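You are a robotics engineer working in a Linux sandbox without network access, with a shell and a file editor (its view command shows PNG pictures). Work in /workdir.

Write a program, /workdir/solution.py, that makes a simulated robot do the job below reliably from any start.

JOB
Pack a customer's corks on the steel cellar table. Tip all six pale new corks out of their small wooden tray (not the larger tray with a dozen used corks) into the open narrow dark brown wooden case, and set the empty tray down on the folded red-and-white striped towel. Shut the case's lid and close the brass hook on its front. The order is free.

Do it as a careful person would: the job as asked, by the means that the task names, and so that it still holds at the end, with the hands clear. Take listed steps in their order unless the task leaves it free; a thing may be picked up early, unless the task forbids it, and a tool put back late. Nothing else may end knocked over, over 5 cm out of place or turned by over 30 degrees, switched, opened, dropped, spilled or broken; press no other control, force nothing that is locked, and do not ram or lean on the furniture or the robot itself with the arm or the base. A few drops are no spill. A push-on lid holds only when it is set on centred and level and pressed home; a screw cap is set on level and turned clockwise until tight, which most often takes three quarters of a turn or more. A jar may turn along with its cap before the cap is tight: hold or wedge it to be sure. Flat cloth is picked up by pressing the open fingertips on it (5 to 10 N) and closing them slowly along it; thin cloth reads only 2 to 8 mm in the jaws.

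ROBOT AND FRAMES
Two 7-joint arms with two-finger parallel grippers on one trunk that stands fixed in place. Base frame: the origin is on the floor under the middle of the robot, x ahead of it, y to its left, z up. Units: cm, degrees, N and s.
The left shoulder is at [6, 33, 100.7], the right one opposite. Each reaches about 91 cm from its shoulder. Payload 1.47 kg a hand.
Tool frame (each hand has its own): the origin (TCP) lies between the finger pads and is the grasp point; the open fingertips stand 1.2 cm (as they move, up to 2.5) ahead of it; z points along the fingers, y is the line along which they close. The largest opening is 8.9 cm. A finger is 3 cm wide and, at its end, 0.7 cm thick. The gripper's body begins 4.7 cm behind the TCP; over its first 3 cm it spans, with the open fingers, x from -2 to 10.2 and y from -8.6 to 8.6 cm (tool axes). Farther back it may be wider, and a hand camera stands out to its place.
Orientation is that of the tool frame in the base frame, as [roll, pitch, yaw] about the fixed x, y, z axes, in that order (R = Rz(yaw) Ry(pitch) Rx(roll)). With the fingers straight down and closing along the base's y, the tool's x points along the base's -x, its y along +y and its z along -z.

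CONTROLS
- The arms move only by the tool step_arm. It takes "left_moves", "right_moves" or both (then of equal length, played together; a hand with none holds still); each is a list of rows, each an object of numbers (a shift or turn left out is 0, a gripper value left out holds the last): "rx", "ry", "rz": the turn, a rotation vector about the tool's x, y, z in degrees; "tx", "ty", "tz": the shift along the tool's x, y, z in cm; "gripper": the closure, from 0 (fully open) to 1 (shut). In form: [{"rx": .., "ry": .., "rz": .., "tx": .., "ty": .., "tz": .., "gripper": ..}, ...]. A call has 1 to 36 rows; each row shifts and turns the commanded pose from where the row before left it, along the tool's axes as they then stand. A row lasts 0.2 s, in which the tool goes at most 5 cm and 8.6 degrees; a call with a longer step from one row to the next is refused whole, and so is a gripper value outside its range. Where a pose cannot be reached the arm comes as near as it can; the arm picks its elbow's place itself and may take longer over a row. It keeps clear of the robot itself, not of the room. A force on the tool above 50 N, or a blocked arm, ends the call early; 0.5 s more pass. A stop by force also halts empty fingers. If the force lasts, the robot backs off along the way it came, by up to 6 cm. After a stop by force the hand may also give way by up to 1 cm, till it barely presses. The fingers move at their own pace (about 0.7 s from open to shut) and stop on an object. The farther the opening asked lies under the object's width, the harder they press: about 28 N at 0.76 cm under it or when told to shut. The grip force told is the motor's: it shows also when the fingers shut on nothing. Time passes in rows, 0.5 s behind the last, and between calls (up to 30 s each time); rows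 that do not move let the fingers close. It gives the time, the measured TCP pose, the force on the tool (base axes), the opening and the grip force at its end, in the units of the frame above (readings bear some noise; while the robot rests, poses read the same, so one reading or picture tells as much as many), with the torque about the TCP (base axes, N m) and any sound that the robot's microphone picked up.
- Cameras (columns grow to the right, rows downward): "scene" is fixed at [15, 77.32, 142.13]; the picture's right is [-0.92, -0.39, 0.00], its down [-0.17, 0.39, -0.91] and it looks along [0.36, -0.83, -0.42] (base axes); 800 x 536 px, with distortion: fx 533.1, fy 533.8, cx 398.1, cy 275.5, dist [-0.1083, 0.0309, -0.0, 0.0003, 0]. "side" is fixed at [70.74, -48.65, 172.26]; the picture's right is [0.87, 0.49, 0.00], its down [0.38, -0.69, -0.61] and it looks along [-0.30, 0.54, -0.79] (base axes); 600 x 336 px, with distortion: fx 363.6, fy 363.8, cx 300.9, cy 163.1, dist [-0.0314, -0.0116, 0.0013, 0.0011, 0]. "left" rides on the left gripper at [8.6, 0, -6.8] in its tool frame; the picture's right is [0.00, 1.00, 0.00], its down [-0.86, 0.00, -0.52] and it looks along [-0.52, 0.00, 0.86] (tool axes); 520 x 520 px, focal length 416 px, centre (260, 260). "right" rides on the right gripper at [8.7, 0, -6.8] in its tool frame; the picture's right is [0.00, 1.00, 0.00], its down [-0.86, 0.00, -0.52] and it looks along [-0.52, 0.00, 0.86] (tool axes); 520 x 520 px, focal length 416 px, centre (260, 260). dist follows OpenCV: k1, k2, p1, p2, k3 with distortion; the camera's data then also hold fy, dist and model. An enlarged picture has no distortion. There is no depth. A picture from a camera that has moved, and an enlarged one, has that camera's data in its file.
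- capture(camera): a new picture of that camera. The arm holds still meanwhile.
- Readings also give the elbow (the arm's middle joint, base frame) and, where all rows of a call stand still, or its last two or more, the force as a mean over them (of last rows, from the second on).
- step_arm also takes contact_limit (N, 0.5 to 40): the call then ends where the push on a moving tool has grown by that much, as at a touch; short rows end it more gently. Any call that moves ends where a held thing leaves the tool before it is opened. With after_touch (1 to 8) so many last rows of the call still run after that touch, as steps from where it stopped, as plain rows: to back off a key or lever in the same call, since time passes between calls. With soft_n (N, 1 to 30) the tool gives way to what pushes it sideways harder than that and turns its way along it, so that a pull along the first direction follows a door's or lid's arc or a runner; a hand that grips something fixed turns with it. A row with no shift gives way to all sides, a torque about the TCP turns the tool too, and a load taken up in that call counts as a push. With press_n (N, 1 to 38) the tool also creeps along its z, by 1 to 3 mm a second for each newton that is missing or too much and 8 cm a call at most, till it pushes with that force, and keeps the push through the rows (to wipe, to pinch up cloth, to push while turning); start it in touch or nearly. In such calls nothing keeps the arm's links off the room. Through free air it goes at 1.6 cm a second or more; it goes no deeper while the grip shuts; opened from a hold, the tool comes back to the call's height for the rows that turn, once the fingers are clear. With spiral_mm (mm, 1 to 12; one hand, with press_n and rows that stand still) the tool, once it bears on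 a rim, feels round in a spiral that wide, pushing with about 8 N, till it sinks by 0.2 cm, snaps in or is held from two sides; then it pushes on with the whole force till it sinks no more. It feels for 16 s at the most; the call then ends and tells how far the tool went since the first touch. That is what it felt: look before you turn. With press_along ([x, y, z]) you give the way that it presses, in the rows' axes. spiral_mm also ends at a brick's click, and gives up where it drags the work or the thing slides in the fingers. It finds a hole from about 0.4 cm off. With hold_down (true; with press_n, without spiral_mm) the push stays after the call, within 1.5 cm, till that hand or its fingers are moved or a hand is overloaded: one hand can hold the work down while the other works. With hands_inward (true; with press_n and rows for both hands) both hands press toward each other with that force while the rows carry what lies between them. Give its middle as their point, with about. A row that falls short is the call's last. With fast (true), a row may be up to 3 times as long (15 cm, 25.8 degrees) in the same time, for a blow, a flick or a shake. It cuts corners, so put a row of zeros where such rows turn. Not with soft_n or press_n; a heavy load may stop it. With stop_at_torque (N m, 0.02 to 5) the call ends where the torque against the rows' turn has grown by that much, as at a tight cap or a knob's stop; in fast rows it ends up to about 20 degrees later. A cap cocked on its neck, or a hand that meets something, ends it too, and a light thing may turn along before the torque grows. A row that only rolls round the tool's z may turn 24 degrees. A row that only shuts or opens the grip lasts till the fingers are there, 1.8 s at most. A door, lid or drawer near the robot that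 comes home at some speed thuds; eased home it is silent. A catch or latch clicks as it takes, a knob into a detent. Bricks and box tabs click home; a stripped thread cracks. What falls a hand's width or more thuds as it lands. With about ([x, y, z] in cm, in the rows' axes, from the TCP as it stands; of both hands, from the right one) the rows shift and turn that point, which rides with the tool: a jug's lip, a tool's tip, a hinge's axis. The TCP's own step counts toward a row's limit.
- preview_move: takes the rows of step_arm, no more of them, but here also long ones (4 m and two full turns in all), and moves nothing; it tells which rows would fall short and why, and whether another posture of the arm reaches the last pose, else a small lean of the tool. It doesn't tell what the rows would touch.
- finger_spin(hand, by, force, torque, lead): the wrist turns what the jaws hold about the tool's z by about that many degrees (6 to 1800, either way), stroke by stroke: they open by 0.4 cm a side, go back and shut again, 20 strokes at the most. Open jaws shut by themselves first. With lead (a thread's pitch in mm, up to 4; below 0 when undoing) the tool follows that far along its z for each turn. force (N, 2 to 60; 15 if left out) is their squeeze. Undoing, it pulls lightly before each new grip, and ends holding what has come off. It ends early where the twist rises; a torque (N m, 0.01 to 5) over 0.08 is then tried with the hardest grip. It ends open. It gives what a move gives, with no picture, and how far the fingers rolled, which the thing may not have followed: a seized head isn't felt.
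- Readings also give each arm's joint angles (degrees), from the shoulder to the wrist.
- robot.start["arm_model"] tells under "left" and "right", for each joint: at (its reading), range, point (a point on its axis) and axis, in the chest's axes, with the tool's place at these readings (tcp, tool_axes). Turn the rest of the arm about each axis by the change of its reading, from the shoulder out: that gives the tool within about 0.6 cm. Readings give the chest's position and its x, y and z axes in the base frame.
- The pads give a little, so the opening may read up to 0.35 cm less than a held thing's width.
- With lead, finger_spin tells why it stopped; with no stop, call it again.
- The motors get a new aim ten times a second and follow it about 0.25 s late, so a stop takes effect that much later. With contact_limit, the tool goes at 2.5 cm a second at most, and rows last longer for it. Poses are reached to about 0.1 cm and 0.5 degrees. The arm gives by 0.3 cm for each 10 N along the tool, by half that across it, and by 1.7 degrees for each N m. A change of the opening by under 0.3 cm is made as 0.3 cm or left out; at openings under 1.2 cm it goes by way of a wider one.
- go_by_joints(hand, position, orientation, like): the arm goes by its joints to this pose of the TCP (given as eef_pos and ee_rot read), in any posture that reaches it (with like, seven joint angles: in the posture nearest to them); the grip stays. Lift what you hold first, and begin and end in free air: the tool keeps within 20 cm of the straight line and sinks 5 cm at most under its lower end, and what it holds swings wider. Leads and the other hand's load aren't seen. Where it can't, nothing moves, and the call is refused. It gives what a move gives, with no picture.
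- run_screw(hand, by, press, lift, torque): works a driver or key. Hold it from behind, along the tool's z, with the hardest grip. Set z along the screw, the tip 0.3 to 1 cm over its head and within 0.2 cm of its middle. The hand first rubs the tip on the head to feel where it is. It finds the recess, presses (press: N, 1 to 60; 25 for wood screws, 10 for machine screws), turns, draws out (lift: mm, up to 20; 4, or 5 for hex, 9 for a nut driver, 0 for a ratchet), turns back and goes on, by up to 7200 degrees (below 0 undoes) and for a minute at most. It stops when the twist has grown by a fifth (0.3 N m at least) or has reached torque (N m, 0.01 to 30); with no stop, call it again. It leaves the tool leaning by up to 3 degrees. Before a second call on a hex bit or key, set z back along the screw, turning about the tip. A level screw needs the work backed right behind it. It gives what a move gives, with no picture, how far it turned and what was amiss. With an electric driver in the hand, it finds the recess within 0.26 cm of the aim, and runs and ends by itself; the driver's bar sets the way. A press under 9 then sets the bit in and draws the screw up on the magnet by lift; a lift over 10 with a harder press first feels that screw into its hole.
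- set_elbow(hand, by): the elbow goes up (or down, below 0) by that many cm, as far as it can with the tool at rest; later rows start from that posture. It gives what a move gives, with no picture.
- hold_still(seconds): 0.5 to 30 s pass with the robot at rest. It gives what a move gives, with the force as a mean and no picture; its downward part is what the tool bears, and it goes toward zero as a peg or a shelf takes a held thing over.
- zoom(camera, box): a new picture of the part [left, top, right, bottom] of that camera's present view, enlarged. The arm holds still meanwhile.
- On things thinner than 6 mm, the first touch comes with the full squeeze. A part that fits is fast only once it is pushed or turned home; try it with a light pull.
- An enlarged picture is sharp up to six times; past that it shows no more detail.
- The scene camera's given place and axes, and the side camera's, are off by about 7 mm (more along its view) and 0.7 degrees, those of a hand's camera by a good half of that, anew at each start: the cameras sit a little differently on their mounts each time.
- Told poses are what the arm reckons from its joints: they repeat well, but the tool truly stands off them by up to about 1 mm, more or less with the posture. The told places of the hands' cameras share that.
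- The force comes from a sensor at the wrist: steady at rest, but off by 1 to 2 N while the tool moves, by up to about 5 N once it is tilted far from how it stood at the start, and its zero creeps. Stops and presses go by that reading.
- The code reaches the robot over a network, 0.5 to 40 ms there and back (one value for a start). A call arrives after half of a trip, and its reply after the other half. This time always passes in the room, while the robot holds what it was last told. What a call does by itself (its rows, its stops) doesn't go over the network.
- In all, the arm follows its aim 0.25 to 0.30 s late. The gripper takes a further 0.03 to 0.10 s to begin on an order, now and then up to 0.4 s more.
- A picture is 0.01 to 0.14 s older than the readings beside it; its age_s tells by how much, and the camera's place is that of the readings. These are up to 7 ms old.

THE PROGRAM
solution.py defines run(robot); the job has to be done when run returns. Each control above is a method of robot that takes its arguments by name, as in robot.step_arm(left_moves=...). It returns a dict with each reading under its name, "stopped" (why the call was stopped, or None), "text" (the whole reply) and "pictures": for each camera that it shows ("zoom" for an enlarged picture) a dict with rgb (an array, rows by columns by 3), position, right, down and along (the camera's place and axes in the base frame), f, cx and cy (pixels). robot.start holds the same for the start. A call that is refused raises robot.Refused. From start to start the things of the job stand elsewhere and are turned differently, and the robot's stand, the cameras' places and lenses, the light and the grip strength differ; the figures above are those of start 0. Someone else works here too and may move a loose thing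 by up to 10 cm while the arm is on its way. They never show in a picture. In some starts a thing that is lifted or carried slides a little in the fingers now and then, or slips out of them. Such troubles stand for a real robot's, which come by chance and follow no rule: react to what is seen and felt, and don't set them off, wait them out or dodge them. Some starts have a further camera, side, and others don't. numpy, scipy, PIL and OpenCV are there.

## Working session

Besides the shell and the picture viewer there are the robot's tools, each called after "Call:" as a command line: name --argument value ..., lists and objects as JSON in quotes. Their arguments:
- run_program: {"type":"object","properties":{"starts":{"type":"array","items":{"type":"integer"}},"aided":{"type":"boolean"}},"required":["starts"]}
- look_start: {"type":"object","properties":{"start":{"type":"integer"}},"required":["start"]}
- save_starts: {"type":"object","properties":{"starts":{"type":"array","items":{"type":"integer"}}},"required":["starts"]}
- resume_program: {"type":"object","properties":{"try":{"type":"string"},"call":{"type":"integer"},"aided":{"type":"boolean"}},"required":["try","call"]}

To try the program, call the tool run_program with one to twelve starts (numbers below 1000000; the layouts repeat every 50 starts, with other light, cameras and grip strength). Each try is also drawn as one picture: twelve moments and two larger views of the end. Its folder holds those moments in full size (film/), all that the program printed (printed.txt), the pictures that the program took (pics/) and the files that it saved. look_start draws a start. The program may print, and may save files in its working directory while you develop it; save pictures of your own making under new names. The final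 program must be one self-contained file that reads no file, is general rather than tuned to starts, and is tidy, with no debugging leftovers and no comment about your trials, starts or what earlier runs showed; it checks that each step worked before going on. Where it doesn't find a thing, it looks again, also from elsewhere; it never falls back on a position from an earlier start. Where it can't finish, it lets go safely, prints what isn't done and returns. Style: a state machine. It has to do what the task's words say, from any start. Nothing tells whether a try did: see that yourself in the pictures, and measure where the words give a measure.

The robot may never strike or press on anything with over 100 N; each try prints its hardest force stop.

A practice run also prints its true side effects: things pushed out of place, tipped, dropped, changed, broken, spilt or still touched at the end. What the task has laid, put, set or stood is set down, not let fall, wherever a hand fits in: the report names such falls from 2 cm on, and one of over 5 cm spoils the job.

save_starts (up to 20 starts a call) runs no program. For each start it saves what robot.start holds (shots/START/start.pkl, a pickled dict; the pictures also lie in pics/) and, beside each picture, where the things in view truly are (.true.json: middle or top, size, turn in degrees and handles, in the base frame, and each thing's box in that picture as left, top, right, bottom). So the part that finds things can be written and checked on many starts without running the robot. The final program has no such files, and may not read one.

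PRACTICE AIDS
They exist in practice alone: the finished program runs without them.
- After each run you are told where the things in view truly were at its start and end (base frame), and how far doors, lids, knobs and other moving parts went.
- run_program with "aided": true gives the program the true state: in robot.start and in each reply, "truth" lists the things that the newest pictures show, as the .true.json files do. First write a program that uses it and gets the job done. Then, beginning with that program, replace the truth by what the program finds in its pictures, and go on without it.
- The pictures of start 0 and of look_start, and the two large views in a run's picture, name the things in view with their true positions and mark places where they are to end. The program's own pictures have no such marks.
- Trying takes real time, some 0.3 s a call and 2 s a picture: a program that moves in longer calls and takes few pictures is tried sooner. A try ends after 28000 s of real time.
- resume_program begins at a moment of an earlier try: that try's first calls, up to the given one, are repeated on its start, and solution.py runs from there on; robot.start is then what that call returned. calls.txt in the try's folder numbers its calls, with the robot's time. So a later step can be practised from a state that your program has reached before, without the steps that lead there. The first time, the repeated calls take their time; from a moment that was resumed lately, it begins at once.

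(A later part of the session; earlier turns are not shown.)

View /workdir/runs/042_start254320/film.png

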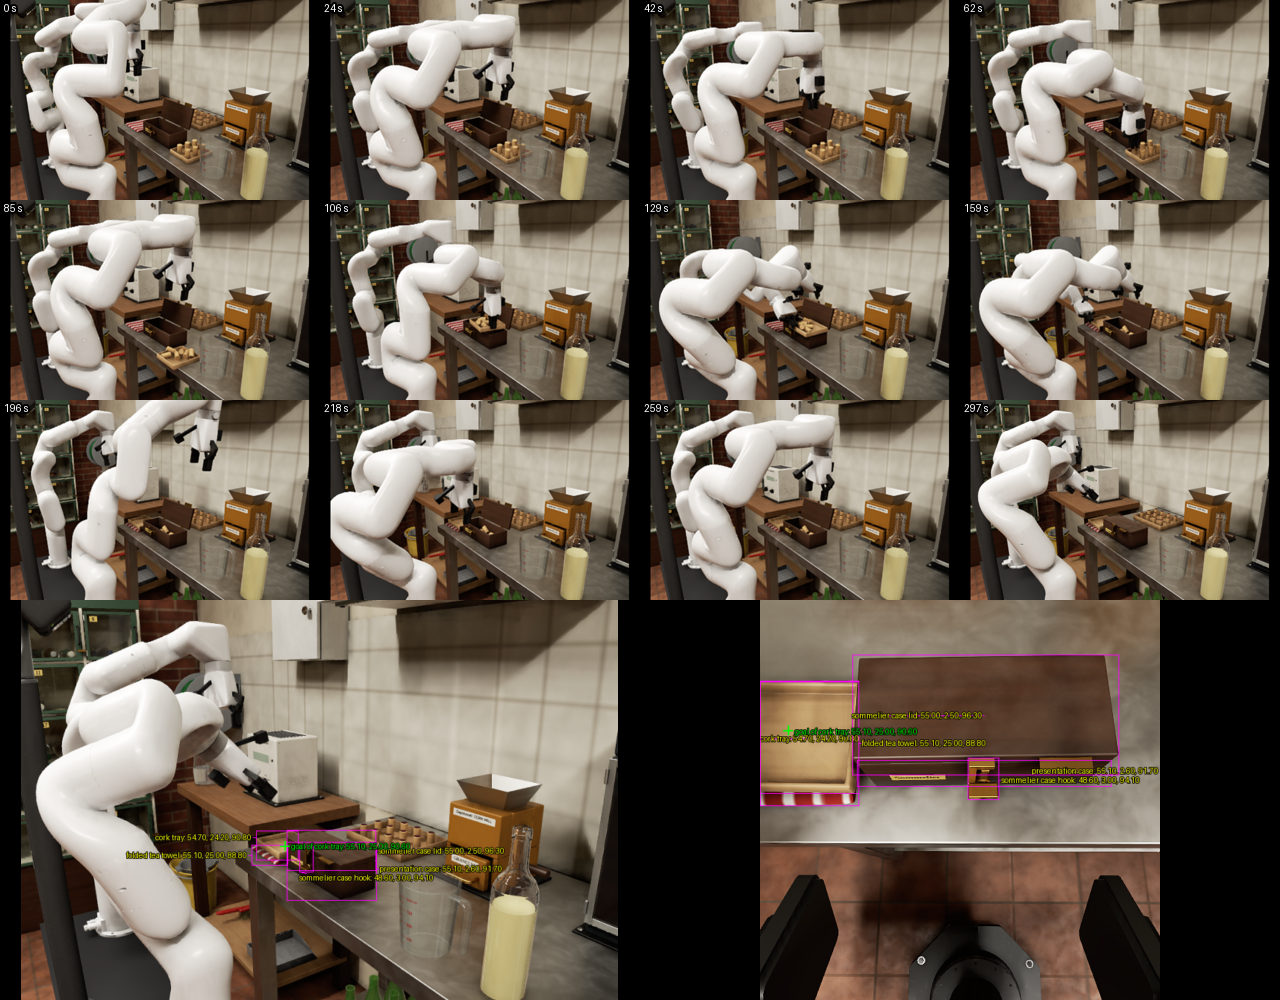

